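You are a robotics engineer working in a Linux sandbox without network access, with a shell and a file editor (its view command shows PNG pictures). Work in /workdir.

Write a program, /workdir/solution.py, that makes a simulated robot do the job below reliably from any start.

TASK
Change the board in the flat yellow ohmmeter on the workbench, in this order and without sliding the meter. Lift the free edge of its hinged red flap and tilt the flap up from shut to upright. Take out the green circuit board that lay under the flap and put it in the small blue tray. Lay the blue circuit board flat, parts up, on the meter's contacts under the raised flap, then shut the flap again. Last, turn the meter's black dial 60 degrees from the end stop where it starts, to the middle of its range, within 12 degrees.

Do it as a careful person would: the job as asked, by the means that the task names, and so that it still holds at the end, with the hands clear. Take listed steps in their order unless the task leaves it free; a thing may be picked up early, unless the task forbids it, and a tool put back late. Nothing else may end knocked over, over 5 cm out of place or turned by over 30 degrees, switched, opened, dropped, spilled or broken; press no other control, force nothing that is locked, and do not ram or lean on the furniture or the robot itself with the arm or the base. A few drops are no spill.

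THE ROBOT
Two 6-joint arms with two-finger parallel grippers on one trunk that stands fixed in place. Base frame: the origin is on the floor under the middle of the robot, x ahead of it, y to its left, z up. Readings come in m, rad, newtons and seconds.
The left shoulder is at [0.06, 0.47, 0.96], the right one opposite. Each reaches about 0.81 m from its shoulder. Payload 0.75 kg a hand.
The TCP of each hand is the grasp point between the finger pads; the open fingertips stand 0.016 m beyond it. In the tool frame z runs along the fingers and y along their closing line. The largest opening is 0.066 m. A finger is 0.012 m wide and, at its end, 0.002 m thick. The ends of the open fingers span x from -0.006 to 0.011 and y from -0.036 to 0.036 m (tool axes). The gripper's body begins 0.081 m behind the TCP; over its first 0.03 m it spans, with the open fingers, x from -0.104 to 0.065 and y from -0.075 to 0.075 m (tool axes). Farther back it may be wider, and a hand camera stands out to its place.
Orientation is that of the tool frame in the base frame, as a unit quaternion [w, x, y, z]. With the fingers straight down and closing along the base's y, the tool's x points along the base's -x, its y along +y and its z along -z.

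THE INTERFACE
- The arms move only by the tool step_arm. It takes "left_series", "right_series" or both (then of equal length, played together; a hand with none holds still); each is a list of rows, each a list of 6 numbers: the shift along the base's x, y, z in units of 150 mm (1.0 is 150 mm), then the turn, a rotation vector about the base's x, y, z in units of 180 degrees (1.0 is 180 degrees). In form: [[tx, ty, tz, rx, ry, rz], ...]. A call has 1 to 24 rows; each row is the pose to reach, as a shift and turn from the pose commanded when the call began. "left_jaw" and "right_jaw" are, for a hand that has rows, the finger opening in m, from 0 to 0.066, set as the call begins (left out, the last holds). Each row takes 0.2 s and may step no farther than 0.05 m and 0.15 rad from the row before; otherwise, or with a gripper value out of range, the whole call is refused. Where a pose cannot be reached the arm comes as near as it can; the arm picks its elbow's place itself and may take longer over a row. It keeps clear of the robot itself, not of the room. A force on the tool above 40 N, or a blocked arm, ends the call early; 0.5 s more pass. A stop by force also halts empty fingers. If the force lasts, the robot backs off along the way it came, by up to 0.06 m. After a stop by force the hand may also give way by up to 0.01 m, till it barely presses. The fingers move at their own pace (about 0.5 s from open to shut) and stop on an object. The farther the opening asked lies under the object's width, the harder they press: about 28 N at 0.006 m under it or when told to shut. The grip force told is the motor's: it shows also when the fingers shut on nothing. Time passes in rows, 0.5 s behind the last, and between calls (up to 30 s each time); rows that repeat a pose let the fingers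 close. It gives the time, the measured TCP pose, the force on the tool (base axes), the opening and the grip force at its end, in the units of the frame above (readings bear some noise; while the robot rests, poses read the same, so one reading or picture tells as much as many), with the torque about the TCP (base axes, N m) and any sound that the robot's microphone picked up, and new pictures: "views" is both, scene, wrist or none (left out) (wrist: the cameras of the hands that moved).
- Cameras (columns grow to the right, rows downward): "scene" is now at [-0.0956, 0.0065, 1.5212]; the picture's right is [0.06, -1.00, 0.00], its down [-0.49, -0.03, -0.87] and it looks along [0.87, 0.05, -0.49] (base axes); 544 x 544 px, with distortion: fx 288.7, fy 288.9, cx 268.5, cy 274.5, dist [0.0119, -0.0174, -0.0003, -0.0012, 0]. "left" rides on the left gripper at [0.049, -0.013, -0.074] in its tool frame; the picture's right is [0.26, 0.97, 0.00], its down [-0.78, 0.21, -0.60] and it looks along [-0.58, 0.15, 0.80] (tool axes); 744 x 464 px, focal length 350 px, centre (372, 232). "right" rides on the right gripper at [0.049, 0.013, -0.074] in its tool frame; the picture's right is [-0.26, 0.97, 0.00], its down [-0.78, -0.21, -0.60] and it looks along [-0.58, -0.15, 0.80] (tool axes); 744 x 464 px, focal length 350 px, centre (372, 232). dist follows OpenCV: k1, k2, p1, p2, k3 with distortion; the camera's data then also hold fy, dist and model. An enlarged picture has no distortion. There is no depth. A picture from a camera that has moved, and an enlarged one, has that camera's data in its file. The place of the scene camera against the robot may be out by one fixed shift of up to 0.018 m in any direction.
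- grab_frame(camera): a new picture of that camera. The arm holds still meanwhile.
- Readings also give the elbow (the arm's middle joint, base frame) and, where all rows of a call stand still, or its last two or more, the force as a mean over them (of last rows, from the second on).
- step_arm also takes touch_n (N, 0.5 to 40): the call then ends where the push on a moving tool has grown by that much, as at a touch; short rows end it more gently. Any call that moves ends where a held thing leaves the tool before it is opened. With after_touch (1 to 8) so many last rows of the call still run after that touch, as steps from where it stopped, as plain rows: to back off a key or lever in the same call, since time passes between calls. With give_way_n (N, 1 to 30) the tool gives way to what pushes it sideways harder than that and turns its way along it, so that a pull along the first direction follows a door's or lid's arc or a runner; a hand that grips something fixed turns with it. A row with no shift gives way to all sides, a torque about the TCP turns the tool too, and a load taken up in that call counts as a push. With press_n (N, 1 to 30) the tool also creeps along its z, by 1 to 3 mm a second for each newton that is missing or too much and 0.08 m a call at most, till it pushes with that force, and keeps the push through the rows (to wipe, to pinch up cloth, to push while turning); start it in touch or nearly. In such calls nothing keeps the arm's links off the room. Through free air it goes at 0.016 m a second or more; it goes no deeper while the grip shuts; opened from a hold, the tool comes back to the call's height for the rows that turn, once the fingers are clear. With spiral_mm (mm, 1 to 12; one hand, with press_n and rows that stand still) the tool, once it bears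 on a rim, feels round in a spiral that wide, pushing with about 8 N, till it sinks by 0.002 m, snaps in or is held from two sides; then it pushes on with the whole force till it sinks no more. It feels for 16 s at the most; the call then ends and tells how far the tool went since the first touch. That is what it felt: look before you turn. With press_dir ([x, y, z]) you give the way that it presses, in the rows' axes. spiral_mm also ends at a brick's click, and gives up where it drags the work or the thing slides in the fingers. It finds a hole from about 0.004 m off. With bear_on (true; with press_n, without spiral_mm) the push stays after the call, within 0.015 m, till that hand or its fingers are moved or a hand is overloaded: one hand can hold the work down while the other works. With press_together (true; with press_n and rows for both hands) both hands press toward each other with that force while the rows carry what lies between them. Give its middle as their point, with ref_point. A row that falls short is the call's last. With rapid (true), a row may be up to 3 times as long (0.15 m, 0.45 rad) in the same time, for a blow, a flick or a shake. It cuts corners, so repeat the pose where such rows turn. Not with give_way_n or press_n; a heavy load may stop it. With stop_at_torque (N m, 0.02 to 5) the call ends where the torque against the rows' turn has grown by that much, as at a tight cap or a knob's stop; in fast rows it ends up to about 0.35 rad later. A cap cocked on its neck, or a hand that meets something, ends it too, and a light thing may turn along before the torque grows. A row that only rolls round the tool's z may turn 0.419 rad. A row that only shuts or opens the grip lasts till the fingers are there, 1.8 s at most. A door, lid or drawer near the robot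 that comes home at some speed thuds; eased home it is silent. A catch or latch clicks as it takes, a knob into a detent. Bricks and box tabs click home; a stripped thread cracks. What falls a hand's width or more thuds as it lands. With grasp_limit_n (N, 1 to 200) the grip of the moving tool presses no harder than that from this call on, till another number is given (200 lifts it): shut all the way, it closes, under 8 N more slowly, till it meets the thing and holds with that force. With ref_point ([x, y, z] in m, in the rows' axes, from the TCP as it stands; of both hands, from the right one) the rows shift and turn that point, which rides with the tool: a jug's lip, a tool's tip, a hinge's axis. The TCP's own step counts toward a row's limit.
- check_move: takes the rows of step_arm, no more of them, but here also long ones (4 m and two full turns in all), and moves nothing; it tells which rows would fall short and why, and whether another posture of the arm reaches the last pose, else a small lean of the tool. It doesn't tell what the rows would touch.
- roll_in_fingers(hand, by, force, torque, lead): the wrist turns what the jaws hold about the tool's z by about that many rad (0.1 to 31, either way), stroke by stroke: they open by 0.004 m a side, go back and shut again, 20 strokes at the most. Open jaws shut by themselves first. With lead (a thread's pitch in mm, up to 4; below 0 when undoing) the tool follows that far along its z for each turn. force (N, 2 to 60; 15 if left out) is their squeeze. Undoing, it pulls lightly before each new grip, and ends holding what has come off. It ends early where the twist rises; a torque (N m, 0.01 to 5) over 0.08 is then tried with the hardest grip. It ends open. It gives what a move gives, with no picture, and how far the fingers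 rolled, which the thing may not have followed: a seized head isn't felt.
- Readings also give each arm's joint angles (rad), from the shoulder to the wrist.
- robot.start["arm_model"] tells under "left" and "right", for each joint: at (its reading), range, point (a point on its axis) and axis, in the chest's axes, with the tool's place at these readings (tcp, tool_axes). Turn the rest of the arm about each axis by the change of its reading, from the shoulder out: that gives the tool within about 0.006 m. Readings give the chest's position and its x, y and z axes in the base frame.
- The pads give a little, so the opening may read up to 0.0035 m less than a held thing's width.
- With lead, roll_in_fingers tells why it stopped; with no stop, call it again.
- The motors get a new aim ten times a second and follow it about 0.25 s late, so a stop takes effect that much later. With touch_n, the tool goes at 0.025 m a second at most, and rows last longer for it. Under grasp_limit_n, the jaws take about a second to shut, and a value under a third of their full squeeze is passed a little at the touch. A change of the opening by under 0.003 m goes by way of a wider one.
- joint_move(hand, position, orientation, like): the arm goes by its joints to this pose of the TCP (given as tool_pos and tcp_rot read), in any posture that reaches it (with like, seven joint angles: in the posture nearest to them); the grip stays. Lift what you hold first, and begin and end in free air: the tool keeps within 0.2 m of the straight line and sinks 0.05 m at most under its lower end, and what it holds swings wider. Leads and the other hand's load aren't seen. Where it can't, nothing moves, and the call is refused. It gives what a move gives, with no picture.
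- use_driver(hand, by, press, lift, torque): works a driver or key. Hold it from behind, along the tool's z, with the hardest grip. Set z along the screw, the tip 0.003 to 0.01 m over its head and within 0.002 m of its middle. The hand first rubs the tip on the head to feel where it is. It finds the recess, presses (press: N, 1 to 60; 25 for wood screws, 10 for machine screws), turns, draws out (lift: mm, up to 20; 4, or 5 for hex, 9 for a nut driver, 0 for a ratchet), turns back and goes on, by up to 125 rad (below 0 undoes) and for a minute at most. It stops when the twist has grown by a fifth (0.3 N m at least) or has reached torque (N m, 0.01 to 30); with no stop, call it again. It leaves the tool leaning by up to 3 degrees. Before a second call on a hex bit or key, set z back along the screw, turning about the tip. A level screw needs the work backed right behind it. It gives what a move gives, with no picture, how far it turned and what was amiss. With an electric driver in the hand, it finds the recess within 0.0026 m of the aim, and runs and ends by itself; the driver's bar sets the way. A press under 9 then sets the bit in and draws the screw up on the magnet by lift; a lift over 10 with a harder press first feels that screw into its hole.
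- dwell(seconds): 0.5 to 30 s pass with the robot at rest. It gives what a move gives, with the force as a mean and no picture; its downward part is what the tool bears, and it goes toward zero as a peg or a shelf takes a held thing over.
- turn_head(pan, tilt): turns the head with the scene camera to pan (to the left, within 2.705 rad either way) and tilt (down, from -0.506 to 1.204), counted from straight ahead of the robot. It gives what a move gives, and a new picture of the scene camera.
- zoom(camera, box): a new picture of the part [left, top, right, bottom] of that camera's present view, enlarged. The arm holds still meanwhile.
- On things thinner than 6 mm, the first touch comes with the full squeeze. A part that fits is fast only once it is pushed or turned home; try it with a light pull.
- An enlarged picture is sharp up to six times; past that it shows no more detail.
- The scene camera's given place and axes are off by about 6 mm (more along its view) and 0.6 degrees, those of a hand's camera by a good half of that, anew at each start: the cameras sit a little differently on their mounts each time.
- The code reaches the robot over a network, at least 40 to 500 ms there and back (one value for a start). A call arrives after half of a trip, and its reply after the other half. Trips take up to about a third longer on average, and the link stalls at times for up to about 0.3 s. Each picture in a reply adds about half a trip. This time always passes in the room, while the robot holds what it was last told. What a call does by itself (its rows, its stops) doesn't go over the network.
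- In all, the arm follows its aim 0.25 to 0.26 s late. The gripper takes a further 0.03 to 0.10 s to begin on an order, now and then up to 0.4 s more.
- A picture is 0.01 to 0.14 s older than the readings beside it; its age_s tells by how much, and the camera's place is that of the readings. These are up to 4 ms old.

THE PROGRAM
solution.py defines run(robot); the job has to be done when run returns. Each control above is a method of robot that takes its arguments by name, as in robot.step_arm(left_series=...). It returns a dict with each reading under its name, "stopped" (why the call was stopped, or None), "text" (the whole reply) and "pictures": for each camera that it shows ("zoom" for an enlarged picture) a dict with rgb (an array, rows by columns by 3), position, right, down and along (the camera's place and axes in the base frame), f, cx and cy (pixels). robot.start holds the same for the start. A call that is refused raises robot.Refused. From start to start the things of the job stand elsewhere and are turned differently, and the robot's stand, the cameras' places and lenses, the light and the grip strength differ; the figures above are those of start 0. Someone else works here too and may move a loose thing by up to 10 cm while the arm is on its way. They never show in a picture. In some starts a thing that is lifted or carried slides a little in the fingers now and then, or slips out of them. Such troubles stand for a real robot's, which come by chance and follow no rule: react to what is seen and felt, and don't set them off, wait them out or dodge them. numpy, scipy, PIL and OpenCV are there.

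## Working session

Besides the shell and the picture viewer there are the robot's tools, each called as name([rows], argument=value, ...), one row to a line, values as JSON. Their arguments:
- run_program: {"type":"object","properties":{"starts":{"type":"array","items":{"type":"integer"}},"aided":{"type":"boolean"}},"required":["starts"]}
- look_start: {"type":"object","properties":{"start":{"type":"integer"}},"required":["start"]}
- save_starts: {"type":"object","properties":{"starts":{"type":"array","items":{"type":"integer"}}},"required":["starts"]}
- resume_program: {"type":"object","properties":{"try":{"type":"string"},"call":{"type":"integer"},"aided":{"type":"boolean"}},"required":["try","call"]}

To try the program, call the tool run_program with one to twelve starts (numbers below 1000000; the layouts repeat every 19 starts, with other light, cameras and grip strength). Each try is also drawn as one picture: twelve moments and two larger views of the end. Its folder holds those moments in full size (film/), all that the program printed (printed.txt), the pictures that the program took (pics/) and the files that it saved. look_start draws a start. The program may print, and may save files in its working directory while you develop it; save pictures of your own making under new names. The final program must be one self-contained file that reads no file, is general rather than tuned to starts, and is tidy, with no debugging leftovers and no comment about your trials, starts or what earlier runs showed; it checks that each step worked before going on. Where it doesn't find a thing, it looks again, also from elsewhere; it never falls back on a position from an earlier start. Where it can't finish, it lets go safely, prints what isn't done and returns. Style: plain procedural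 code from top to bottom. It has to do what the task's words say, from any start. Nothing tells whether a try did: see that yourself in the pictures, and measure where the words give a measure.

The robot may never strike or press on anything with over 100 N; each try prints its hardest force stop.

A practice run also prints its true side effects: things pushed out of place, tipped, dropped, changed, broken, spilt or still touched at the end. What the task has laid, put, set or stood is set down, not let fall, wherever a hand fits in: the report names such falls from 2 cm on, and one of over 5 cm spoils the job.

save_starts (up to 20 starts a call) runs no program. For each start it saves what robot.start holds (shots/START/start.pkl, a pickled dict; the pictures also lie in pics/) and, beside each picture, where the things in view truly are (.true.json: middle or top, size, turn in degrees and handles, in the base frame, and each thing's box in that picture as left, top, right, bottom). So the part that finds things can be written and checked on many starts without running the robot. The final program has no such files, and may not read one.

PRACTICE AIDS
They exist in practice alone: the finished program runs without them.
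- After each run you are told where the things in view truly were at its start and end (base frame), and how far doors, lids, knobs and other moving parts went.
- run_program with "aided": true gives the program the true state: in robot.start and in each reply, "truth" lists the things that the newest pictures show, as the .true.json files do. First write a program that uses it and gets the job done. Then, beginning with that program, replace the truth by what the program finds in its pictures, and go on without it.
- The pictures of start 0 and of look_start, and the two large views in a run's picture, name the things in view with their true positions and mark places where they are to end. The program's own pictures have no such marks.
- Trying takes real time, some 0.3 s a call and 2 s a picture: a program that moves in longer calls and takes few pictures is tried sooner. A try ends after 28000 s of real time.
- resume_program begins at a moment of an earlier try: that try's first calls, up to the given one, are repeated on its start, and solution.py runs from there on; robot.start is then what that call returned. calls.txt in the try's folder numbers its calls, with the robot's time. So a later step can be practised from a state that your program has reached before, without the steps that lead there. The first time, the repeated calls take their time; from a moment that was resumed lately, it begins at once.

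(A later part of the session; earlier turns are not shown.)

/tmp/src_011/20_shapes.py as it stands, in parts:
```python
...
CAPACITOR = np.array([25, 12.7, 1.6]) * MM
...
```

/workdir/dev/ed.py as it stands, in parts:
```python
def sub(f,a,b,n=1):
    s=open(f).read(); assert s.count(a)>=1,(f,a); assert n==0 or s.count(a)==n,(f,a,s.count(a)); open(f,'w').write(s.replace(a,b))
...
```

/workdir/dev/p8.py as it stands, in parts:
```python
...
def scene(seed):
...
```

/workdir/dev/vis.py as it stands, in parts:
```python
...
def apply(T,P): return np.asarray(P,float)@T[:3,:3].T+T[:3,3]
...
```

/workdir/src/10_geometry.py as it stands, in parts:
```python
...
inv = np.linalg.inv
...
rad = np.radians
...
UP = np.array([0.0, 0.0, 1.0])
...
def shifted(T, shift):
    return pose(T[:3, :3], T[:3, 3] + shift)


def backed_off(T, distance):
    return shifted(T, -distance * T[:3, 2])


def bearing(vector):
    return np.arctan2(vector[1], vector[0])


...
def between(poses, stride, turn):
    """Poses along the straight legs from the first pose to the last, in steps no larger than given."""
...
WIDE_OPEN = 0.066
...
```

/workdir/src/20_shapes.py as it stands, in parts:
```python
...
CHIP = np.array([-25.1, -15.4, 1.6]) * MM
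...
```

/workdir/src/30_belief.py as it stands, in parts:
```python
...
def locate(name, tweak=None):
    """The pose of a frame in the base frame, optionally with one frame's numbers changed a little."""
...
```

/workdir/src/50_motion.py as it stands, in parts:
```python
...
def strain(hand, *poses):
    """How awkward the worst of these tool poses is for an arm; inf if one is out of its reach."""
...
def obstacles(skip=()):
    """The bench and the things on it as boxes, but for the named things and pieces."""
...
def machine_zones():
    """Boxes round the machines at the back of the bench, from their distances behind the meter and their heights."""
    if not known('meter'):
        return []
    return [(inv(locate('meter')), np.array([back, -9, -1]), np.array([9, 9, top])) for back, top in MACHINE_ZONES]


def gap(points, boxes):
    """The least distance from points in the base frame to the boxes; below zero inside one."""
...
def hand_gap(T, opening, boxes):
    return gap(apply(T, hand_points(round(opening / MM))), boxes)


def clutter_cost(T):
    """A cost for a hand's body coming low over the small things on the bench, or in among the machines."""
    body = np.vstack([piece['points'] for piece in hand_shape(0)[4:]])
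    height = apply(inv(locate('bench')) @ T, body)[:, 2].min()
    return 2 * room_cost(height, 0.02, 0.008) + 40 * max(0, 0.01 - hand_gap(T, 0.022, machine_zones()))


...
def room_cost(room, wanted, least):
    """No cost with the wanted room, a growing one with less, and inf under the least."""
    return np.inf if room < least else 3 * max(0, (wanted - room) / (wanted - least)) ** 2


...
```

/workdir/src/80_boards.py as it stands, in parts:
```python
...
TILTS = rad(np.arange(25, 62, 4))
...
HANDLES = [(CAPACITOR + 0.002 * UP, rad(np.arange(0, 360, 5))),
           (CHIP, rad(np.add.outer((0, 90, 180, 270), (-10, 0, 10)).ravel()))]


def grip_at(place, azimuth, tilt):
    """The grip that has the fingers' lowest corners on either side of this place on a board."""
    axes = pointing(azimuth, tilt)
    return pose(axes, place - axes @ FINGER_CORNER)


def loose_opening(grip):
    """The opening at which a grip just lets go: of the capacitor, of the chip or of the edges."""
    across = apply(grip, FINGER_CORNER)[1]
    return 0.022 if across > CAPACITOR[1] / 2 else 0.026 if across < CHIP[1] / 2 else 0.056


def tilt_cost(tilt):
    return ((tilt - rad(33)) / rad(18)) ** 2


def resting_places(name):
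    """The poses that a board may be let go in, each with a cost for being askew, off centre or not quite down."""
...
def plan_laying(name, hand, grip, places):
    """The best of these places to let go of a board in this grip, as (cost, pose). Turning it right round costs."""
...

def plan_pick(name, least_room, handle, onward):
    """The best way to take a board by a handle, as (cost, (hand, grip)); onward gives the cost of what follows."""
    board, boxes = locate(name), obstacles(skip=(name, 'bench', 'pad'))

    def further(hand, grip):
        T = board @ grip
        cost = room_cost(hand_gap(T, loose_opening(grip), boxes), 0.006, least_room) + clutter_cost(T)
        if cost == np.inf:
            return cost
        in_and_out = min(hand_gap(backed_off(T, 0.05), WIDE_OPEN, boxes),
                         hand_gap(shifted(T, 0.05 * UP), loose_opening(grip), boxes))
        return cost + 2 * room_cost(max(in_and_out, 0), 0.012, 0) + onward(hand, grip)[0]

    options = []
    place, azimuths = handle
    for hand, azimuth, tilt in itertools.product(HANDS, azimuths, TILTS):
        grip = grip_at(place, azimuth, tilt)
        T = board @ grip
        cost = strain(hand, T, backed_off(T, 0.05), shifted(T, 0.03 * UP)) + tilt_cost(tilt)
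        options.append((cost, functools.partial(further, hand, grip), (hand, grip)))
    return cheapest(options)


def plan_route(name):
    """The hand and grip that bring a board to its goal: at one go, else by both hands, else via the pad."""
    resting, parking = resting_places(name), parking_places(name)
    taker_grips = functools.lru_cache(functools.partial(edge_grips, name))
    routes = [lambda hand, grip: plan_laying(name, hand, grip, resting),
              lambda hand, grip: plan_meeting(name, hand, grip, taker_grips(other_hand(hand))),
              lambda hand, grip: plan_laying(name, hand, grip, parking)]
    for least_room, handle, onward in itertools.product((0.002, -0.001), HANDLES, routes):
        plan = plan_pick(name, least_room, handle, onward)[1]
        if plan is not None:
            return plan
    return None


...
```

```bash
cd /workdir && cat dev/p8.py dev/t324.py dev/final.py dev/ed.py; cat src/60_looking.py
```

```text
# blue board moved by up to 10 cm in any direction
NOMAIN2=1; exec(open('/workdir/dev/p5.py').read())
def rect_gap(a,b):
    P=apply(locate(a),surface_points(SHAPES[a][0],0.01)); T=locate(b); s=SHAPES[b][0]['points']
    lo,hi=s.min(0),s.max(0); lo[2]=-1;hi[2]=1
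    return gap(P,[(inv(T),lo,hi)])
def scene(seed):
    rng=np.random.default_rng(seed); i=seed%19 if seed<1000 else 1; setup(i)
    attach('green','tray',locate('tray')@pose(position=TRAY_FLOOR),LAID)
    T0=locate('blue')
    while 1:
        a=rng.uniform(0,2*np.pi); d=rng.uniform(0.04,0.1); T=shifted(T0,d*np.array([np.cos(a),np.sin(a),0]))@pose(rot_z(rng.uniform(-.3,.3)))
        attach('blue','bench',T,LYING); uv=(inv(locate('meter'))@T)[:2,3]
        if -0.04<uv[0]<0.16 and rect_gap('blue','meter')>0.005: break
    for h in HANDS: put(h,rest_pose(h),0.066)
    world['flap']=UPRIGHT
    return ['%d(%d)'%(seed,i),'b%s'%np.round(uv*1000).astype(int),'R%.0f'%(1000*min(norm(T[:3,3]-SHOULDER[h]) for h in HANDS))]
if 'NOMAIN3' not in globals():
  for seed in map(int,sys.argv[1:]):
    o=scene(seed)
    try: o.insert(1,'OK' if full('blue',o) and 'CARRY NONE' not in o else 'BAD')
    except RuntimeError as e: o.append('BAD ERR %s'%e)
    print(*o,flush=True)
src=open('/workdir/dev/t263.py').read()
exec(src[:src.index("if __name__")])
run='../cases/324'
def put(hand,n,opening):
    p=pic(run,n); T=camera_pose(p)@inv(MOUNT[hand])
    q=joints_for(hand,T); r=dict(world['reply']); r[hand+'_joint angles']=np.insert(q*JOINT_SIGN[hand],2,0); r[hand+'_opening']=opening
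    note(r); return p
r=Obj(); r.start=pickle.load(open('/workdir/shots/1/start.pkl','rb')); begin(r)
MOUNT={h:world['pose'][h+' camera'].copy() for h in HANDS}
world['flap']=rad(93); world['flap shut']=False
attach('meter','bench',pose(rot_z(rad(45)),(0.372,0.559,0.8)),LYING)
attach('tray','bench',pose(rot_z(rad(48)),(0.183,0.733,0.8)),LYING)
attach('blue','bench',pose(rot_z(rad(-72)),(0.556,0.572,0.8)),LYING)
def hv(n,o):
    p=put('left',n,o)
    if o>0.06: sight('left',prepare(p,'left'),GOOD_FIT)
    return prepare(p,'left')
v=hv(74,0.066)
for yaw in (108,):
    attach('blue','bench',pose(rot_z(rad(yaw)),(0.556,0.572,0.8)),LYING)
    if sight('blue',v,0.6): print('yaw',yaw); break
v=hv(76,.022); sight('blue',v); board=locate('blue')
put('left',84,.0065)
T=locate('left'); g=inv(board)@shifted(T,-0.011*UP); print('corner',apply(g,FINGER_CORNER)*1000)
az=bearing(g[:3,2]); tilt=np.arccos(-g[2,2]); grip=grip_at(HANDLES[0][0],az,tilt); print(np.degrees([az,tilt]),'q',joints_for('left',T))
attach('blue','bench',T@inv(grip),LYING); take('left','blue',grip)
c,b=plan_laying('blue','left',grip,resting_places('blue')); goal=shifted(b@grip,0.02*UP)
Mi=inv(locate('meter'))
for X in (T,goal): print(apply(Mi,X[:3,3])*1000,'az',np.degrees(bearing((Mi@X)[:3,2])),'q',np.round(joints_for('left',X),2).tolist())
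print(plan_carry('left',T,goal) is not None)
points=np.vstack([hand_points(6),apply(world['pose']['blue'],BOARD_POINTS)]); boxes=obstacles(skip=('blue',))
back=locate('meter')[:3,0]
for rise,pull in itertools.product((0,0.03,0.08,0.12,0.16),(0,0.05)):
    h=max(T[2,3],goal[2,3])+rise; first,last=[shifted(X,(h-X[2,3])*UP-pull*back) for X in (T,goal)]
    P=between([T,first,last,goal],0.012,0.1)
    print(rise,pull,'strain',strain('left',*P),'room',[int(1000*gap(apply(X,points),boxes)) for X in P])
import glob,re,ast,builtins
src=''.join(open(f).read() for f in sorted(glob.glob('/workdir/src/*.py')))
src=src.replace("def trace(*a):\n    pass\n\n\n","")
src=re.sub(r'(?m)^ *trace\(.*\n','',src).rstrip('\n')+'\n'
assert 'trace(' not in src.replace('np.trace(','')
open('/workdir/solution.py','w').write(src)
tree=ast.parse(src)
loads={n.id for n in ast.walk(tree) if isinstance(n,ast.Name) and isinstance(n.ctx,ast.Load)}
top=[n.name for n in tree.body if isinstance(n,ast.FunctionDef)]+[t.id for n in tree.body if isinstance(n,ast.Assign) for t in n.targets if isinstance(t,ast.Name)]
print('unused top-level:',[t for t in top if t not in loads and t!='run'],'dups:',[t for t in set(top) if top.count(t)>1])
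for f in [n for n in tree.body if isinstance(n,ast.FunctionDef)]:
    st={n.id for n in ast.walk(f) if isinstance(n,ast.Name) and isinstance(n.ctx,ast.Store)}|{a.arg for n in ast.walk(f) if isinstance(n,ast.arguments) for a in n.args+([n.vararg] if n.vararg else [])+([n.kwarg] if n.kwarg else [])}|{n.name for n in ast.walk(f) if isinstance(n,(ast.FunctionDef,ast.ExceptHandler)) and n is not f}
    ld={n.id for n in ast.walk(f) if isinstance(n,ast.Name) and isinstance(n.ctx,ast.Load)}
    if st-ld-{'_',None}: print(f.name,'unused',st-ld-{'_',None})
    und=ld-st-set(top)-set(dir(builtins))-{'np','cv2','functools','itertools','ConvexHull','Rotation'}
    if und: print(f.name,'undefined',und)
    if st&set(top): print(f.name,'shadows',st&set(top))
print(len(src.split('\n')),'lines; longest',max(map(len,src.split('\n'))),'; odd blanks',re.findall(r'\n{4,}',src).__len__())
def sub(f,a,b,n=1):
    s=open(f).read(); assert s.count(a)>=1,(f,a); assert n==0 or s.count(a)==n,(f,a,s.count(a)); open(f,'w').write(s.replace(a,b))
def redef(f,name,new):
    s=open(f).read(); i=s.index('\ndef %s('%name)+1; j=s.find('\n\n\n',i)
    if j<0: j=len(s.rstrip('\n'))
    open(f,'w').write(s[:i]+new.strip('\n')+s[j:])
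G='src/10_geometry.py'; S='src/20_shapes.py'; B='src/30_belief.py'; V='src/40_vision.py'; M='src/50_motion.py'; K='src/60_looking.py'; F='src/70_flap.py'; D='src/80_boards.py'; X='src/85_dial.py'; R='src/90_run.py'
# ---------------------------------------------------------------- looking

def scene_view(place=None):
    """A picture of the scene camera, enlarged round a place if one is given."""
    if place is None:
        return prepare(world['robot'].grab_frame(camera='scene')['pictures']['scene'], 'scene')
    lens = world['scene lens']
    seen = apply(inv(locate('scene camera')), place)
    half = max(0.16 * lens['f'] / seen[2], 45)
    x, y = np.clip(project(lens, seen), half, np.array(lens['rgb'].shape[1::-1]) - half).tolist()
    reply = world['robot'].zoom(camera='scene', box=[x - half, y - half, x + half, y + half])
    return prepare(reply['pictures']['zoom'], 'scene')


def hand_view(hand):
    """A picture of a hand's camera. Open fingers in it show how the camera sits on the hand."""
    play(hand, [world['command'][hand]], views='wrist')
    picture = world['reply']['pictures'][hand]
    if opening_mm(hand) > 60:
        sight(hand, prepare(picture, hand), GOOD_FIT)
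    return prepare(picture, hand)


def look(hand, *names):
    """Whether these things show where expected, to the hand or the head, and the hand is sure of its place."""
    view = hand_view(hand)
    for name in names:
        loosen(name, NUDGED * (name != 'meter' and world['parent'][name] not in HANDS))
    if 'meter' not in names:
        sight('meter', view, GOOD_FIT)
    hidden = [name for name in names if not sight(name, view)]
    seen = all(sight(name, scene_view(locate(name)[:3, 3])) for name in hidden)
    trace('doubt', hand, names, doubt(hand, names[0]) * 1000)
    return seen and doubt(hand, names[0]) < 0.014


def face(pan, tilt):
    picture = note(world['robot'].turn_head(pan=float(pan), tilt=float(tilt)))['pictures']['scene']
    world['pose']['head'] = camera_pose(picture)
    world['scene lens'] = picture
    loosen('scene camera', (0.003,) * 3 + (0.004,) * 3)


def viewing_pose(hand, place, azimuth):
    """A tool pose from which the hand's camera sees a place from a good way off; None if there is none."""
    boxes = obstacles() + machine_zones()
    options = []
    for tilt, turn, distance in itertools.product(rad([15, 25, 35]), rad([0, -20, 20]), (0.2, 0.25, 0.3)):
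        axes = pointing(azimuth + turn, tilt)
        mount = world['pose'][hand + ' camera']
        T = pose(axes, place - axes @ apply(mount, distance * np.array([0, -0.35, 0.94])))
        options.append((strain(hand, T) + abs(turn) + 2 * tilt + 5 * distance,
                        lambda T=T: room_cost(hand_gap(T, WIDE_OPEN, boxes), 0.05, 0.025), T))
    return cheapest(options)[1]


def get_bearings(hand):
    """Let a hand's camera see the meter from afar, which tells the arm's errors before it comes near anything."""
    place = locate('meter')[:3, 3]
    for turn in rad([0, 30, -30]):
        T = viewing_pose(hand, place, bearing(place - SHOULDER[hand]) + turn)
        if T is not None:
            withdraw(other_hand(hand))
            travel(hand, T)
            if sight('meter', hand_view(hand), GOOD_FIT):
                return


def views_of(place):
    """Pictures of a place, the cheapest first: from the head, then with the arms aside, then from the free hands."""
    yield scene_view(place)
    for hand in HANDS:
        withdraw(hand)
    yield scene_view(place)
    for hand, distance in itertools.product(HANDS, (0.18, -0.18)):
        if load_of(hand) is not None and hold_aside(hand, place, distance):
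            yield scene_view(place)
    for turn in rad([0, 30, -30]):
        for hand in sorted(HANDS, key=lambda hand: norm(place - SHOULDER[hand])):
            T = viewing_pose(hand, place, bearing(place - SHOULDER[hand]) + turn)
            if T is not None and load_of(hand) is None:
                withdraw(other_hand(hand))
                travel(hand, T)
                yield hand_view(hand)


def find(name):
    """Search the bench for a thing: round where it was last, then wherever its colour shows, then from the hands."""
    places = [locate(name)[:3, 3]] if known(name) else []
    if places and spot(name, scene_view(places[0])):
        return
    for hand in HANDS:
        withdraw(hand)
    middle = locate('meter')[:3, 3] if known('meter') else apply(locate('head'), [0, 0, 0.9])
    blobs = sorted(blob_places(name, scene_view()), key=lambda place: norm(place - middle))
    views = []
    for place in places + blobs[:8]:
        views.append(scene_view(place))
        if spot(name, views[-1]):
            return
    if any(spot(name, view, thorough=True) for view in views[:2]):
        return
    if not any(load_of(hand) for hand in HANDS):
        places += [middle + side * locate('meter' if known('meter') else None)[:3, 1] for side in (0.2, -0.2, 0)]
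    for place in places:
        for view in itertools.islice(views_of(place), 1, 5):
            if spot(name, view) or spot(name, view, thorough=True):
                return
            if name not in BOARDS and known(name) and sight(name, view):
                return
    raise RuntimeError(f'the {NOUN[name]} cannot be found')


def find_lost():
    """Find the things that were not where expected, after making sure of the meter, by which they are sought."""
    if world['lost'] - {'tray'}:
        world['lost'].add('meter')
        if any(sight('meter', view) for view in itertools.islice(views_of(locate('meter')[:3, 3]), 2)):
            world['lost'].discard('meter')
    for name in THINGS:
        if name in world['lost']:
            find(name)
            world['lost'].discard(name)


def flap_angle_in(view):
    """The angle at which the flap shows in a picture of the meter; None if its free edge is hidden."""
    T = inv(locate(view['camera'])) @ locate('meter')
    others = SHAPES['meter'] + bystanders('meter', view)

    def fit(angle):
        pieces = [moved_part(piece, flap_pose(angle)) for piece in FLAP_SHAPE]
        points, normals, colours = outline(view, pieces, others, T, 4)
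        if len(points) < 30:
            return 0.0, angle, 0.0
        pixels = project(view, apply(T, points))
        miss, found = nearest_edges(view, view['free'], pixels, normals, colours, 5)
        fits = found * np.exp(-0.5 * (miss / 2) ** 2)
        on_free_edge = norm((points - HINGE)[:, ::2], axis=1) > 0.1
        return fits.sum() / (sample(view['free'], pixels).sum() + 10), angle, fits[on_free_edge].sum()

    rough = max(map(fit, rad(np.arange(0, 103, 3))))[1]
    share, angle, edge_points = max(map(fit, rough + rad(np.arange(-2, 2.1, 0.5))))
    trace('flap', view, share, angle, edge_points)
    return angle if share > 0.55 and edge_points > 3 else None


def dial_angle_in(view):
    """Where the white mark on the knob points in the meter's frame; None if it does not show."""
    T = inv(locate(view['camera'])) @ locate('meter')
    angles = rad(np.arange(-180, 180, 2))
    spokes = np.c_[np.cos(angles), np.sin(angles), 0 * angles][:, None] * np.linspace(0.005, 0.011, 7)[:, None]
    pixels = project(view, apply(T, spokes + np.r_[KNOB[:2], MARK_HEIGHT]))
    light = sample(view['smooth'][..., 1].copy(), pixels).mean(1)
    bright = np.maximum(light - (light.max() + np.median(light)) / 2, 0)
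    pointer = bright @ np.exp(1j * angles) / (bright.sum() + 1e-9)
    trace('dial', view, light, pointer)
    if sample(view['free'], pixels).min() < 0.5 or light.max() < 1.6 * np.median(light) + 10 or abs(pointer) < 0.95:
        return None
    return np.angle(pointer)


def measure(what, angle_in):
    loosen('meter', NUDGED / 3)
    for view in views_of(apply(locate('meter'), HINGE / 2)):
        seen = sight('meter', view)
        if not seen:
            loosen('meter', 3 * NUDGED)
            seen = sight('meter', view) or spot('meter', view)
        angle = angle_in(view) if seen else None
        if angle is not None:
            return angle
    raise RuntimeError(f'the {what} cannot be seen')


def measure_flap():
    world['flap shut'] = False
    angle = measure('flap', flap_angle_in)
    world['flap shut'] = angle < SHUT
    world['flap'] = 0.0 if world['flap shut'] else angle
    return world['flap']


def measure_dial():
    """The mark's angle, with the hands drawn back, since a glint on a finger looks much like the mark."""
    for hand in HANDS:
        attempt(withdraw, hand)
    return measure('dial', dial_angle_in)
```

```bash
cd /workdir && cat dev/p5.py
```

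```text
# whole-route check incl. carries and travels, kinematic only
NOMAIN=1; exec(open('/workdir/dev/p2.py').read())
def put(hand,T,op):
    q=joints_for(hand,T); world['reply']=dict(world['reply']); world['reply'][hand+'_joint angles']=np.insert(q*JOINT_SIGN[hand],2,0); world['reply'][hand+'_opening']=op
def follow(hand,path,opening=None,free=True):
    q=path[-1]; put(hand,tool_pose(hand,q),world['reply'][hand+'_opening'] if opening is None else opening)
def pc(hand,goal,o):
    t=time.time(); st=plan_carry(hand,locate(hand),goal)
    if st is None: o.append('CARRY NONE'); 
    else:
        P=np.vstack([hand_points(opening_mm(hand)),apply(world['pose'][load_of(hand)],BOARD_POINTS)]); b=obstacles(skip=(load_of(hand),))
        o.append('c%d h%.0f g%.0f %.0fs'%(len(st),max(T[2,3] for T in st)*1000-800,1000*min(gap(apply(T,P),b) for T in between(st,0.008,0.1)),time.time()-t))
    put(hand,goal,world['reply'][hand+'_opening'])
def full(name,o):
  for leg in range(3):
    t=time.time(); p=plan_route(name); c=apply(p[1],FINGER_CORNER)[0]*1000 if p else 0
    if p is None: o.append(name+' NONE %.0fs'%(time.time()-t)); return False
    h,g=p; T=locate(name)@g; o.append('| %s %s c%.1f r%.0f %.0fs'%(h[0],desc(T),c,1000*norm(wrist_offset(h,T)),time.time()-t))
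    withdraw(other_hand(h)); travel(h,backed_off(T,0.05)); op=0.0064 if c>0 else 0.012; put(h,T,op); take(h,name,g); put(h,shifted(T,0.012*UP),op)
    sup=GOAL[name]; b=plan_laying(name,h,g,resting_places(name))[1]
    if b is None:
        m=plan_meeting(name,h,g,edge_grips(name,other_hand(h)))[1]
        if m is None: b=plan_laying(name,h,g,parking_places(name))[1]; sup='meter'; o.append('park')
        else:
            b,g2=m; pc(h,b@g,o); k=other_hand(h); travel(k,backed_off(b@g2,0.06)); put(k,b@g2,0.049); take(k,name,g2); put(h,backed_off(b@g,0.06),0.022); h,g=k,g2
            o.append('meet'); b=plan_laying(name,h,g,resting_places(name))[1]
    make_room(other_hand(h),b[:3,3])
    pc(h,shifted(b@g,(0.842-b[2,3] if sup=='tray' else 0.02)*UP),o)
    o.append('lay %s z%.0f r%.0f'%(desc(b@g),b[2,3]*1000-800,1000*norm(wrist_offset(h,b@g))))
    attach(name,sup,pose(b[:3,:3],[*b[:2,3],0.8035 if sup=='tray' else 0.834]),LAID); put(h,backed_off(b@g,0.05),loose_opening(g))
    if in_place(name): return True
def job(o):
    for h in HANDS: put(h,rest_pose(h),0.066)
    world['flap']=UPRIGHT
    try:
        for name in BOARDS: full(name,o)
    except RuntimeError as e: o.append('ERR %s'%e)
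if 'NOMAIN2' not in globals():
  for i in (map(int,sys.argv[1:]) if sys.argv[1:] else range(19)):
    setup(i); o=[str(i)]; job(o); print(*o,flush=True)
```

look_start(start=1)

```text
clock: 0.0
left_tool_pos: [0.294, 0.3832, 1.1613]
left_tcp_rot: [-0.003, 0.001, 1.0, 0.001]
left_contact_force: [-0.4, -0.3, 0.8]
left_moment: [-0.02, 0.04, 0.02]
left_opening: 0.0658
left_grasp_force: 0.0
left_joint angles: [0.356, -0.304, 0.0, 1.545, 0.0, 1.908, 0.353]
left_elbow: [0.0266, 0.4829, 1.2652]
right_tool_pos: [0.3957, -0.4695, 1.0369]
right_tcp_rot: [-0.004, 0.002, 1.0, 0.001]
right_contact_force: [-0.6, -0.9, -0.3]
right_moment: [0.03, -0.05, 0.01]
right_opening: 0.0661
right_grasp_force: 0.1
right_joint angles: [0.002, -0.068, 0.0, 1.728, 0.002, 1.491, 0.003]
right_elbow: [0.0983, -0.4696, 1.2627]
chest position: [0.0, 0.0001, 0.96]
chest axes: [[1.0, 0.0, 0.0], [0.0, 1.0, 0.0], [0.0, 0.0, 1.0]]
head pan, tilt: [0.949, 0.873]
pictures: runs/044_start1/pics/000_scene.png, runs/044_start1/pics/000_right.png, runs/044_start1/pics/000_left.png
```

View /workdir/runs/044_start1/pics/000_scene.png

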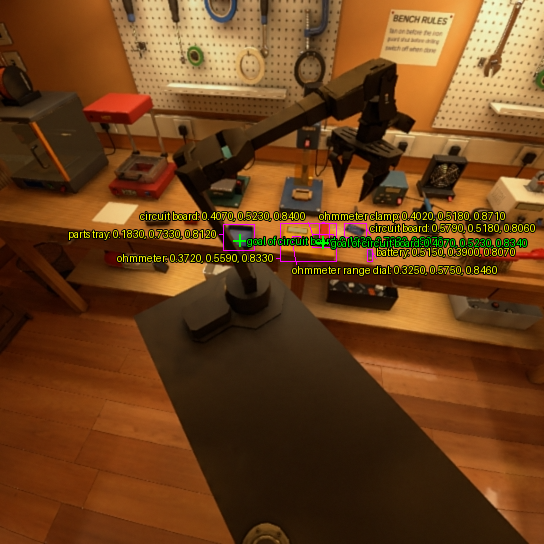

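```bash
cd /workdir && python3 - <<'E'
s=open('dev/p5.py').read()
s=s.replace("""o.append('c%d h%.0f g%.0f %.0fs'%(len(st),max(T[2,3] for T in st)*1000-800,1000*min(gap(apply(T,P),b) for T in between(st,0.008,0.1)),time.time()-t))""",
"""o.append('c%d h%.0f g%.0f z%.0f/%.0f %.0fs'%(len(st),max(T[2,3] for T in st)*1000-800,1000*min(gap(apply(T,P),b) for T in between(st,0.008,0.1)),1000*gap(apply(locate(hand),P),machine_zones()),1000*min(gap(apply(T,P),machine_zones()) for T in between([locate(hand)]+st,0.008,0.1)),time.time()-t))""")
open('dev/p5.py','w').write(s)
E
(timeout 560 python3 dev/p8.py $(seq 1000 1024) > /tmp/a.txt &  timeout 560 python3 dev/p8.py $(seq 1025 1049) > /tmp/b.txt; wait); cat /tmp/a.txt /tmp/b.txt | cut -c1-220
```

```text
1000(1) OK b[ 111 -263] R599 | l 39/33 c25.0 r480 0s c3 h76 g14 z-17/-17 0s lay 75/33 z34 r302
1001(1) OK b[  77 -172] R514 | l 62/33 c25.0 r425 0s c3 h76 g14 z17/17 0s lay 100/33 z34 r349
1002(1) OK b[ 115 -114] R508 | l -73/41 c25.0 r476 0s c3 h195 g14 z-43/-43 3s lay -55/41 z34 r302
1003(1) OK b[  34 -194] R501 | l 36/33 c25.0 r370 0s c3 h76 g14 z65/65 0s lay 55/33 z34 r266
1004(1) OK b[ 151 -209] R591 | l 46/33 c25.0 r475 0s c3 h76 g14 z-38/-38 0s lay 85/33 z34 r321
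1005(1) OK b[  28 -183] R488 | l 34/33 c25.0 r353 0s c3 h76 g14 z76/76 0s lay 45/33 z34 r251
1006(1) OK b[ 135 -101] R518 | l -59/37 c25.0 r466 0s c2 h235 g41 z-50/-50 5s lay -25/37 z34 r245
1007(1) OK b[  93 -129] R500 | l -87/41 c25.0 r496 0s c3 h195 g25 z-58/-58 3s lay -55/41 z34 r302
1008(1) OK b[ 111 -134] R517 | l 90/41 c25.0 r471 0s c3 h75 g20 z-17/-12 1s lay 125/41 z34 r404
1009(1) OK b[  53 -149] R482 | l 72/37 c25.0 r409 0s c3 h75 g19 z40/42 0s lay 115/37 z34 r380
1010(1) OK b[ 102 -103] R492 | l -71/37 c25.0 r464 0s c3 h195 g25 z-33/-33 4s lay -30/37 z34 r253
1011(1) OK b[ 157 -113] R542 | l -47/29 c25.0 r473 0s c3 h156 g16 z-55/-55 4s lay -10/29 z34 r249
1012(1) OK b[154 -96] R530 | l -46/29 c25.0 r463 0s c3 h156 g9 z-50/-50 5s lay -10/29 z34 r249
1013(1) OK b[  96 -214] R555 | l 34/33 c25.0 r421 0s c3 h76 g14 z3/3 0s lay 55/33 z34 r266
1014(1) OK b[ 102 -253] R585 | l 26/33 c25.0 r446 0s c3 h76 g14 z-4/-4 0s lay 50/33 z34 r259
1015(1) OK b[125 -99] R508 | l -62/37 c25.0 r456 0s c2 h235 g41 z-37/-37 4s lay -40/37 z34 r273
1016(1) OK b[  55 -157] R489 | l 52/33 c25.0 r380 0s c3 h76 g14 z42/42 0s lay 80/33 z34 r312
1017(1) OK b[ 141 -261] R618 | l 44/33 c25.0 r498 0s c3 h76 g14 z-37/-31 0s lay 55/33 z34 r266
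1018(1) OK b[  51 -162] R490 | l 41/33 c25.0 r360 0s c3 h76 g14 z51/51 0s lay 55/33 z34 r266
1019(1) OK b[ 102 -226] R567 | l 30/33 c25.0 r429 0s c3 h76 g14 z-3/-3 0s lay 50/33 z34 r259
1020(1) OK b[  63 -159] R496 | l 58/33 c25.0 r401 0s c3 h76 g14 z30/30 0s lay 100/33 z34 r349
1021(1) OK b[ 118 -131] R519 | l 90/37 c25.0 r464 0s c3 h75 g13 z-13/-13 0s lay 100/37 z34 r351
1022(1) OK b[  47 -185] R502 | l 36/33 c25.0 r370 0s c3 h76 g14 z53/53 0s lay 55/33 z34 r266
1023(1) OK b[139 -83] R512 | l -53/37 c25.0 r443 0s c3 h195 g18 z-36/-34 4s lay -40/37 z34 r273
1024(1) OK b[ 135 -123] R529 | l -71/37 c25.0 r497 0s c3 h195 g19 z-62/-62 5s lay -40/37 z34 r273
1025(1) OK b[  92 -249] R576 | l 26/33 c25.0 r442 0s c3 h76 g14 z2/2 0s lay 65/33 z34 r284
1026(1) OK b[  99 -128] R504 | l -85/41 c25.0 r492 0s c3 h195 g25 z-55/-55 3s lay -65/41 z34 r325
1027(1) OK b[ 122 -129] R522 | l -78/37 c25.0 r505 0s c3 h195 g25 z-66/-66 4s lay -35/37 z34 r263
1028(1) OK b[  95 -234] R568 | l 29/33 c25.0 r430 0s c3 h76 g14 z5/5 0s lay 50/33 z34 r259
1029(1) OK b[  96 -262] R588 | l 23/33 c25.0 r453 0s c3 h76 g14 z-3/-3 0s lay 65/33 z34 r284
1030(1) OK b[ 149 -149] R554 | l 69/33 c25.0 r460 0s c3 h76 g14 z-38/-32 1s lay 85/33 z34 r321
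1031(1) OK b[  29 -215] R512 | l 29/33 c25.0 r375 0s c3 h76 g14 z70/70 0s lay 50/33 z34 r259
1032(1) OK b[ 118 -229] R580 | l 35/33 c25.0 r445 0s c3 h76 g14 z-14/-14 0s lay 45/33 z34 r251
1033(1) OK b[  91 -264] R586 | l 32/33 c25.0 r453 0s c3 h76 g14 z12/12 0s lay 45/33 z34 r251
1034(1) OK b[ 148 -215] R592 | l 43/33 c25.0 r475 0s c3 h76 g14 z-38/-35 0s lay 85/33 z34 r321
1035(1) OK b[ 139 -116] R528 | l -72/37 c25.0 r493 0s c3 h195 g16 z-59/-59 5s lay -55/37 z34 r304
1036(1) OK b[  32 -206] R507 | l 32/33 c25.0 r380 0s c3 h76 g14 z61/61 0s lay 75/33 z34 r302
1037(1) OK b[ 136 -120] R528 | l -73/37 c25.0 r497 0s c3 h195 g18 z-61/-61 5s lay -50/37 z34 r293
1038(1) OK b[ 131 -132] R530 | l -76/37 c25.0 r504 0s c3 h195 g25 z-64/-64 5s lay -45/37 z34 r283
1039(1) OK b[ 115 -244] R588 | l 35/33 c25.0 r458 0s c3 h76 g14 z-17/-17 0s lay 60/33 z34 r275
1040(1) OK b[  93 -259] R584 | l 25/33 c25.0 r444 0s c3 h76 g14 z6/6 0s lay 45/33 z34 r251
1041(1) OK b[ 128 -239] R593 | l 46/33 c25.0 r475 0s c3 h76 g14 z-26/-26 0s lay 60/33 z34 r275
1042(1) OK b[ 124 -113] R515 | l -69/37 c25.0 r476 0s c3 h195 g13 z-46/-46 3s lay -45/37 z34 r283
1043(1) OK b[ 115 -224] R574 | l 31/33 c25.0 r438 0s c3 h76 g14 z-17/-17 0s lay 55/33 z34 r266
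1044(1) OK b[ 144 -258] R617 | l 43/33 c25.0 r496 0s c3 h76 g14 z-38/-31 0s lay 60/33 z34 r275
1045(1) OK b[ 108 -233] R575 | l 31/33 c25.0 r438 0s c3 h76 g14 z-8/-8 0s lay 50/33 z34 r259
1046(1) BAD b[  85 -126] R492 | l -110/41 c25.0 r530 0s CARRY NONE lay -80/41 z34 r359
1047(1) OK b[  58 -147] R485 | l 87/37 c25.0 r440 0s c3 h75 g13 z37/39 0s lay 120/37 z34 r389
1048(1) OK b[  80 -204] R537 | l 33/33 c25.0 r399 0s c3 h76 g14 z24/24 0s lay 45/33 z34 r251
1049(1) OK b[  66 -215] R535 | l 34/33 c25.0 r404 0s c3 h76 g14 z32/32 0s lay 60/33 z34 r275
```

```bash
cd /workdir && cat > dev/p9.py <<'E'
NOMAIN3=1; exec(open('/workdir/dev/p8.py').read())
for seed in map(int,sys.argv[1:]):
    o=scene(seed); print(*o)
    name='blue'; hand='left'
    board, boxes = locate(name), obstacles(skip=(name, 'bench', 'pad'))
    Mi=inv(locate('meter'))
    print('  cap',np.round(apply(Mi@board,CAPACITOR)*1000))
    resting=resting_places(name)
    for hi,(place,azimuths) in enumerate(HANDLES):
      rows=[]
      for az in azimuths:
        best=None
        for tilt in TILTS:
            grip=grip_at(place,az,tilt); T=board@grip
            c=strain(hand,T,backed_off(T,0.05),shifted(T,0.03*UP))+tilt_cost(tilt)
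            if c==np.inf: continue
            g=hand_gap(T,loose_opening(grip),boxes)
            if g<0.002: continue
            io=(hand_gap(backed_off(T,0.05),WIDE_OPEN,boxes),hand_gap(shifted(T,0.05*UP),loose_opening(grip),boxes))
            z=hand_gap(T,0.022,machine_zones())
            tot=c+room_cost(g,0.006,0.002)+clutter_cost(T)+2*room_cost(max(min(io),0),0.012,0)
            if best is None or tot<best[0]: best=(tot,np.degrees(bearing((Mi@T)[:3,2])),np.degrees(tilt),g*1000,io[0]*1000,io[1]*1000,z*1000,grip)
        if best: rows.append(best)
      for r in sorted(rows,key=lambda r:r[1])[::3 if hi==0 else 1]:
        print('   h%d tot %.1f az %.0f tilt %.0f gap %.0f in %.0f out %.0f zone %.0f'%((hi,)+r[:7]),'onward %.1f'%plan_laying(name,hand,r[7],resting)[0])
E
(python3 dev/p9.py 1007 1024 > /tmp/a.txt & python3 dev/p9.py 1046 1006 > /tmp/b.txt; wait); cat /tmp/a.txt /tmp/b.txt
```

```text
1007(1) b[  93 -129] R500
  cap [  96. -101.    2.]
   h0 tot 2.2 az -177 tilt 25 gap 16 in 30 out 26 zone -41 onward 4.7
   h0 tot 2.3 az -162 tilt 25 gap 13 in 30 out 12 zone -44 onward 4.5
   h0 tot 3.0 az -147 tilt 33 gap 11 in 30 out 10 zone -61 onward 2.3
   h0 tot 3.1 az -132 tilt 41 gap 10 in 23 out 10 zone -58 onward 0.0
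   h0 tot 3.6 az -117 tilt 49 gap 8 in 13 out 10 zone -48 onward 0.0
   h0 tot 11.2 az -102 tilt 49 gap 2 in 2 out 0 zone -34 onward 0.0
   h0 tot 1.9 az 63 tilt 45 gap 3 in 21 out 26 zone 10 onward inf
   h0 tot 1.0 az 78 tilt 45 gap 6 in 30 out 26 zone -3 onward inf
   h0 tot 1.2 az 93 tilt 33 gap 6 in 33 out 26 zone -20 onward inf
   h0 tot 1.7 az 108 tilt 33 gap 10 in 39 out 28 zone -28 onward inf
   h0 tot 1.7 az 123 tilt 29 gap 5 in 41 out 29 zone -23 onward 5.2
   h0 tot 2.3 az 173 tilt 25 gap 9 in 28 out 25 zone -42 onward 4.5
   h1 tot 2.1 az -132 tilt 25 gap 18 in 8 out 9 zone -24 onward inf
   h1 tot 5.1 az -122 tilt 45 gap 9 in 12 out 4 zone -46 onward 5.6
   h1 tot 4.3 az -42 tilt 25 gap 6 in 2 out 8 zone 16 onward inf
   h1 tot 6.2 az -32 tilt 25 gap 11 in -2 out 4 zone 21 onward 1.9
   h1 tot 0.0 az 48 tilt 33 gap 46 in 57 out 57 zone 19 onward 1.1
   h1 tot 0.0 az 58 tilt 33 gap 49 in 64 out 57 zone 9 onward 1.1
   h1 tot 0.2 az 68 tilt 33 gap 52 in 70 out 58 zone 5 onward 1.1
1024(1) b[ 135 -123] R529
  cap [138. -95.   2.]
   h0 tot 4.7 az -176 tilt 25 gap 19 in 41 out 34 zone -83 onward 4.8
   h0 tot 4.0 az -161 tilt 25 gap 31 in 43 out 43 zone -85 onward 4.6
   h0 tot 3.7 az -146 tilt 25 gap 43 in 49 out 31 zone -79 onward 4.6
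   h0 tot 3.1 az -131 tilt 25 gap 31 in 32 out 14 zone -64 onward 0.1
   h0 tot 2.9 az -116 tilt 37 gap 29 in 41 out 13 zone -62 onward 0.0
   h0 tot 3.3 az -101 tilt 45 gap 19 in 33 out 8 zone -47 onward 0.0
   h0 tot 7.1 az -86 tilt 49 gap 6 in 13 out 3 zone -51 onward 0.0
   h0 tot 1.6 az 49 tilt 45 gap 11 in 17 out 11 zone -17 onward 0.0
   h0 tot 1.2 az 64 tilt 33 gap 17 in 29 out 16 zone -21 onward inf
   h0 tot 1.4 az 79 tilt 29 gap 29 in 37 out 28 zone -24 onward inf
   h0 tot 1.8 az 94 tilt 29 gap 41 in 43 out 48 zone -33 onward inf
   h0 tot 2.8 az 109 tilt 25 gap 28 in 42 out 39 zone -48 onward inf
   h0 tot 5.9 az 124 tilt 25 gap 19 in 41 out 33 zone -57 onward 4.7
   h0 tot 7.3 az 174 tilt 25 gap 17 in 42 out 33 zone -84 onward 4.6
   h1 tot 3.1 az -131 tilt 25 gap 44 in 35 out 34 zone -61 onward inf
   h1 tot 2.7 az -121 tilt 25 gap 41 in 28 out 28 zone -54 onward inf
   h1 tot 2.5 az -111 tilt 29 gap 33 in 19 out 19 zone -50 onward inf
   h1 tot 8.2 az -41 tilt 25 gap 4 in -0 out 19 zone -20 onward inf
   h1 tot 7.3 az -31 tilt 25 gap 6 in -1 out 10 zone -18 onward 1.9
   h1 tot 1.8 az -21 tilt 25 gap 17 in 8 out 20 zone -15 onward 2.1
   h1 tot 1.2 az 49 tilt 37 gap 57 in 59 out 59 zone -18 onward 1.1
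   h1 tot 1.2 az 59 tilt 33 gap 59 in 63 out 66 zone -19 onward 1.1
   h1 tot 1.4 az 69 tilt 29 gap 60 in 68 out 72 zone -25 onward 1.6
1046(1) b[  85 -126] R492
  cap [ 86. -98.   2.]
   h0 tot 1.8 az -180 tilt 25 gap 7 in 26 out 21 zone -29 onward 4.7
   h0 tot 2.9 az -165 tilt 29 gap 4 in 28 out 15 zone -48 onward 4.7
   h0 tot 4.9 az -150 tilt 37 gap 3 in 25 out 15 zone -65 onward 1.3
   h0 tot 6.0 az -135 tilt 45 gap 2 in 17 out 15 zone -62 onward 0.0
   h0 tot inf az 75 tilt 61 gap 2 in 33 out 22 zone 0 onward inf
   h0 tot 11.7 az 90 tilt 53 gap 2 in 39 out 22 zone -7 onward inf
   h0 tot 3.0 az 125 tilt 33 gap 4 in 42 out 25 zone -28 onward 6.1
   h0 tot 1.9 az 175 tilt 25 gap 8 in 26 out 21 zone -32 onward 4.7
   h1 tot 6.8 az -130 tilt 37 gap 9 in 3 out 1 zone -36 onward inf
   h1 tot 6.3 az -40 tilt 25 gap 10 in -3 out 4 zone 26 onward inf
   h1 tot 0.0 az 50 tilt 33 gap 43 in 56 out 53 zone 24 onward 1.1
   h1 tot 0.0 az 60 tilt 33 gap 46 in 62 out 53 zone 14 onward 1.1
   h1 tot 0.1 az 70 tilt 33 gap 48 in 69 out 54 zone 7 onward 1.1
   h1 tot 3.4 az 160 tilt 25 gap 39 in 54 out 52 zone -33 onward 5.8
1006(1) b[ 135 -101] R518
  cap [139. -74.   2.]
   h0 tot 4.2 az -179 tilt 25 gap 14 in 40 out 31 zone -83 onward 4.5
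   h0 tot 4.1 az -164 tilt 25 gap 12 in 36 out 31 zone -87 onward 4.3
   h0 tot 3.9 az -149 tilt 25 gap 24 in 37 out 38 zone -82 onward 4.3
   h0 tot 3.3 az -134 tilt 25 gap 35 in 43 out 28 zone -68 onward 0.1
   h0 tot 2.8 az -119 tilt 29 gap 27 in 41 out 16 zone -59 onward 0.0
   h0 tot 2.4 az -104 tilt 37 gap 20 in 37 out 12 zone -50 onward 0.0
   h0 tot 3.3 az -89 tilt 45 gap 11 in 28 out 8 zone -44 onward 0.0
   h0 tot 11.0 az 51 tilt 53 gap 3 in 9 out 4 zone -17 onward 0.0
   h0 tot 1.7 az 66 tilt 41 gap 10 in 23 out 10 zone -22 onward inf
   h0 tot 1.5 az 81 tilt 29 gap 14 in 29 out 12 zone -26 onward inf
   h0 tot 1.9 az 96 tilt 29 gap 32 in 40 out 31 zone -37 onward inf
   h0 tot 2.6 az 111 tilt 25 gap 29 in 41 out 38 zone -51 onward inf
   h0 tot 3.5 az 126 tilt 25 gap 19 in 37 out 33 zone -59 onward 5.0
   h0 tot 4.5 az 176 tilt 25 gap 15 in 41 out 32 zone -84 onward 4.3
   h1 tot 3.1 az -134 tilt 25 gap 32 in 29 out 20 zone -63 onward inf
   h1 tot 2.7 az -124 tilt 25 gap 29 in 18 out 17 zone -53 onward inf
   h1 tot 2.5 az -114 tilt 29 gap 25 in 13 out 12 zone -51 onward inf
   h1 tot 1.1 az 46 tilt 37 gap 35 in 39 out 34 zone -16 onward 1.1
   h1 tot 1.2 az 56 tilt 33 gap 42 in 44 out 41 zone -19 onward 1.1
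   h1 tot 1.2 az 66 tilt 33 gap 45 in 49 out 54 zone -20 onward 1.1
```

```bash
cd /workdir && (timeout 280 python3 dev/p5.py 0 1 2 3 4 5 6 7 8 9 > /tmp/a0.txt & timeout 280 python3 dev/p5.py 10 11 12 13 14 15 16 17 18 > /tmp/b0.txt; wait) ; python3 - <<'E'
exec(open('dev/ed.py').read())
sub(D,'''           (CHIP, rad(np.add.outer((0, 90, 180, 270), (-10, 0, 10)).ravel()))]
''','''           (CHIP, rad(np.add.outer((0, 90, 180, 270), (-10, 0, 10)).ravel()))]
MARGINS = ((0.002, -0.03), (0.002, -0.1), (-0.001, -0.1))
''')
sub(D,'''def plan_pick(name, least_room, handle, onward):
    """The best way to take a board by a handle, as (cost, (hand, grip)); onward gives the cost of what follows."""
    board, boxes = locate(name), obstacles(skip=(name, 'bench', 'pad'))
''','''def plan_pick(name, margins, handle, onward):
    """The best way to take a board by a handle, as (cost, (hand, grip)); onward gives the cost of what follows.

    The margins are the least gaps that the hand may have to the things and to the machines' zones.
    """
    board, boxes = locate(name), obstacles(skip=(name, 'bench', 'pad'))
''')
sub(D,'''0.006, least_room) + clutter_cost(T)
        if cost == np.inf:
            return cost
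''','''0.006, margins[0]) + clutter_cost(T)
        if cost == np.inf or hand_gap(T, loose_opening(grip), machine_zones()) < margins[1]:
            return np.inf
''')
sub(D,'''    for least_room, handle, onward in itertools.product((0.002, -0.001), HANDLES, routes):
        plan = plan_pick(name, least_room, handle, onward)[1]''','''    for margins, handle, onward in itertools.product(MARGINS, HANDLES, routes):
        plan = plan_pick(name, margins, handle, onward)[1]''')
E
(timeout 280 python3 dev/p5.py 0 1 2 3 4 5 6 7 8 9 > /tmp/a1.txt & timeout 280 python3 dev/p5.py 10 11 12 13 14 15 16 17 18 > /tmp/b1.txt; wait); diff <(cat /tmp/a0.txt /tmp/b0.txt | sed -E 's/ [0-9]+s//g') <(cat /tmp/a1.txt /tmp/b1.txt | sed -E 's/ [0-9]+s//g') && echo same; cat /tmp/a1.txt /tmp/b1.txt | cut -c1-330 | head -4; wc -l /tmp/a1.txt /tmp/b1.txt
```

```text
same
0 | r 20/33 c25.0 r561 5s c2 h92 g19 z110/110 0s meet c2 h83 g15 z127/46 0s lay 15/49 z15 r573 | r 39/41 c25.0 r574 0s c3 h75 g14 z11/11 0s lay -5/41 z34 r565
1 | l 35/33 c25.0 r291 1s c2 h98 g16 z110/90 0s lay 128/33 z4 r286 | l 48/33 c25.0 r427 0s c3 h76 g12 z-21/-21 0s lay 75/33 z34 r302
2 | r 50/45 c25.0 r540 4s c2 h94 g18 z110/110 0s meet c2 h90 g17 z114/46 0s lay -62/45 z11 r550 | r 71/45 c25.0 r584 0s c3 h75 g14 z5/5 0s lay 5/45 z34 r573
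3 | r 20/37 c25.0 r522 5s c2 h91 g17 z110/110 0s meet c2 h83 g18 z131/79 0s lay -44/49 z15 r491 | r 43/49 c25.0 r592 0s c3 h74 g20 z-21/-19 0s lay -35/49 z34 r589
  10 /tmp/a1.txt
   9 /tmp/b1.txt
  19 total
```

```bash
cd /workdir && (timeout 570 python3 dev/p8.py $(seq 1000 1029) > /tmp/a.txt &  timeout 570 python3 dev/p8.py $(seq 1030 1059) > /tmp/b.txt; wait); cat /tmp/a.txt /tmp/b.txt | wc -l;  cat /tmp/a.txt /tmp/b.txt | grep -E 'BAD|park|c-|h1[0-9][0-9]|h2[0-9][0-9]|z-[3-9][0-9]' | cut -c1-240
```

```text
60
1004(1) OK b[ 151 -209] R591 | l 46/45 c25.0 r450 0s c3 h75 g14 z-38/-38 0s lay 85/45 z34 r321
1006(1) OK b[ 135 -101] R518 | l 106/49 c25.0 r506 1s c3 h104 g10 z-38/-31 3s lay 140/49 z34 r444
1010(1) OK b[ 102 -103] R492 | l -66/33 c25.0 r452 1s c2 h236 g41 z-26/-26 3s lay -25/33 z34 r254
1011(1) OK b[ 157 -113] R542 | l -47/29 c25.0 r473 2s c3 h156 g16 z-55/-55 4s lay -10/29 z34 r249
1012(1) OK b[154 -96] R530 | l -46/29 c25.0 r463 2s c3 h156 g9 z-50/-50 5s lay -10/29 z34 r249
1015(1) OK b[125 -99] R508 | l 113/45 c25.0 r506 1s c3 h105 g12 z-26/-26 2s lay 135/45 z34 r428
1017(1) OK b[ 141 -261] R618 | l 44/33 c25.0 r498 0s c3 h76 g14 z-37/-31 0s lay 55/33 z34 r266
1023(1) OK b[139 -83] R512 | l 117/49 c25.0 r517 0s c3 h74 g14 z-36/-32 1s lay 130/49 z34 r427
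1024(1) OK b[ 135 -123] R529 | l 94/45 c25.0 r486 1s c3 h75 g11 z-38/-31 0s lay 125/45 z34 r410
1030(1) OK b[ 149 -149] R554 | l 69/33 c25.0 r460 0s c3 h76 g14 z-38/-32 1s lay 85/33 z34 r321
1034(1) OK b[ 148 -215] R592 | l 43/33 c25.0 r475 0s c3 h76 g14 z-38/-35 0s lay 85/33 z34 r321
1035(1) OK b[ 139 -116] R528 | l 103/41 c25.0 r500 1s c3 h75 g12 z-38/-31 0s lay 120/41 z34 r395
1037(1) OK b[ 136 -120] R528 | l 102/41 c25.0 r500 1s c3 h75 g11 z-38/-31 1s lay 125/41 z34 r404
1038(1) OK b[ 131 -132] R530 | l 94/41 c25.0 r490 1s c3 h75 g20 z-35/-31 1s lay 125/41 z34 r404
1044(1) OK b[ 144 -258] R617 | l 43/33 c25.0 r496 0s c3 h76 g14 z-38/-31 0s lay 60/33 z34 r275
1046(1) BAD b[  85 -126] R492 | l -135/25 c25.0 r522 0s CARRY NONE lay 75/25 z34 r362
1050(1) OK b[ 129 -235] R592 | l 45/33 c25.0 r477 0s c3 h76 g14 z-35/-31 0s lay 80/33 z34 r312
1052(1) OK b[ 156 -118] R543 | l -45/33 c25.0 r462 2s c3 h156 g11 z-47/-47 4s lay -15/33 z34 r241
1056(1) OK b[ 131 -221] R584 | l 47/33 c25.0 r468 0s c3 h76 g14 z-35/-31 0s lay 75/33 z34 r302
```

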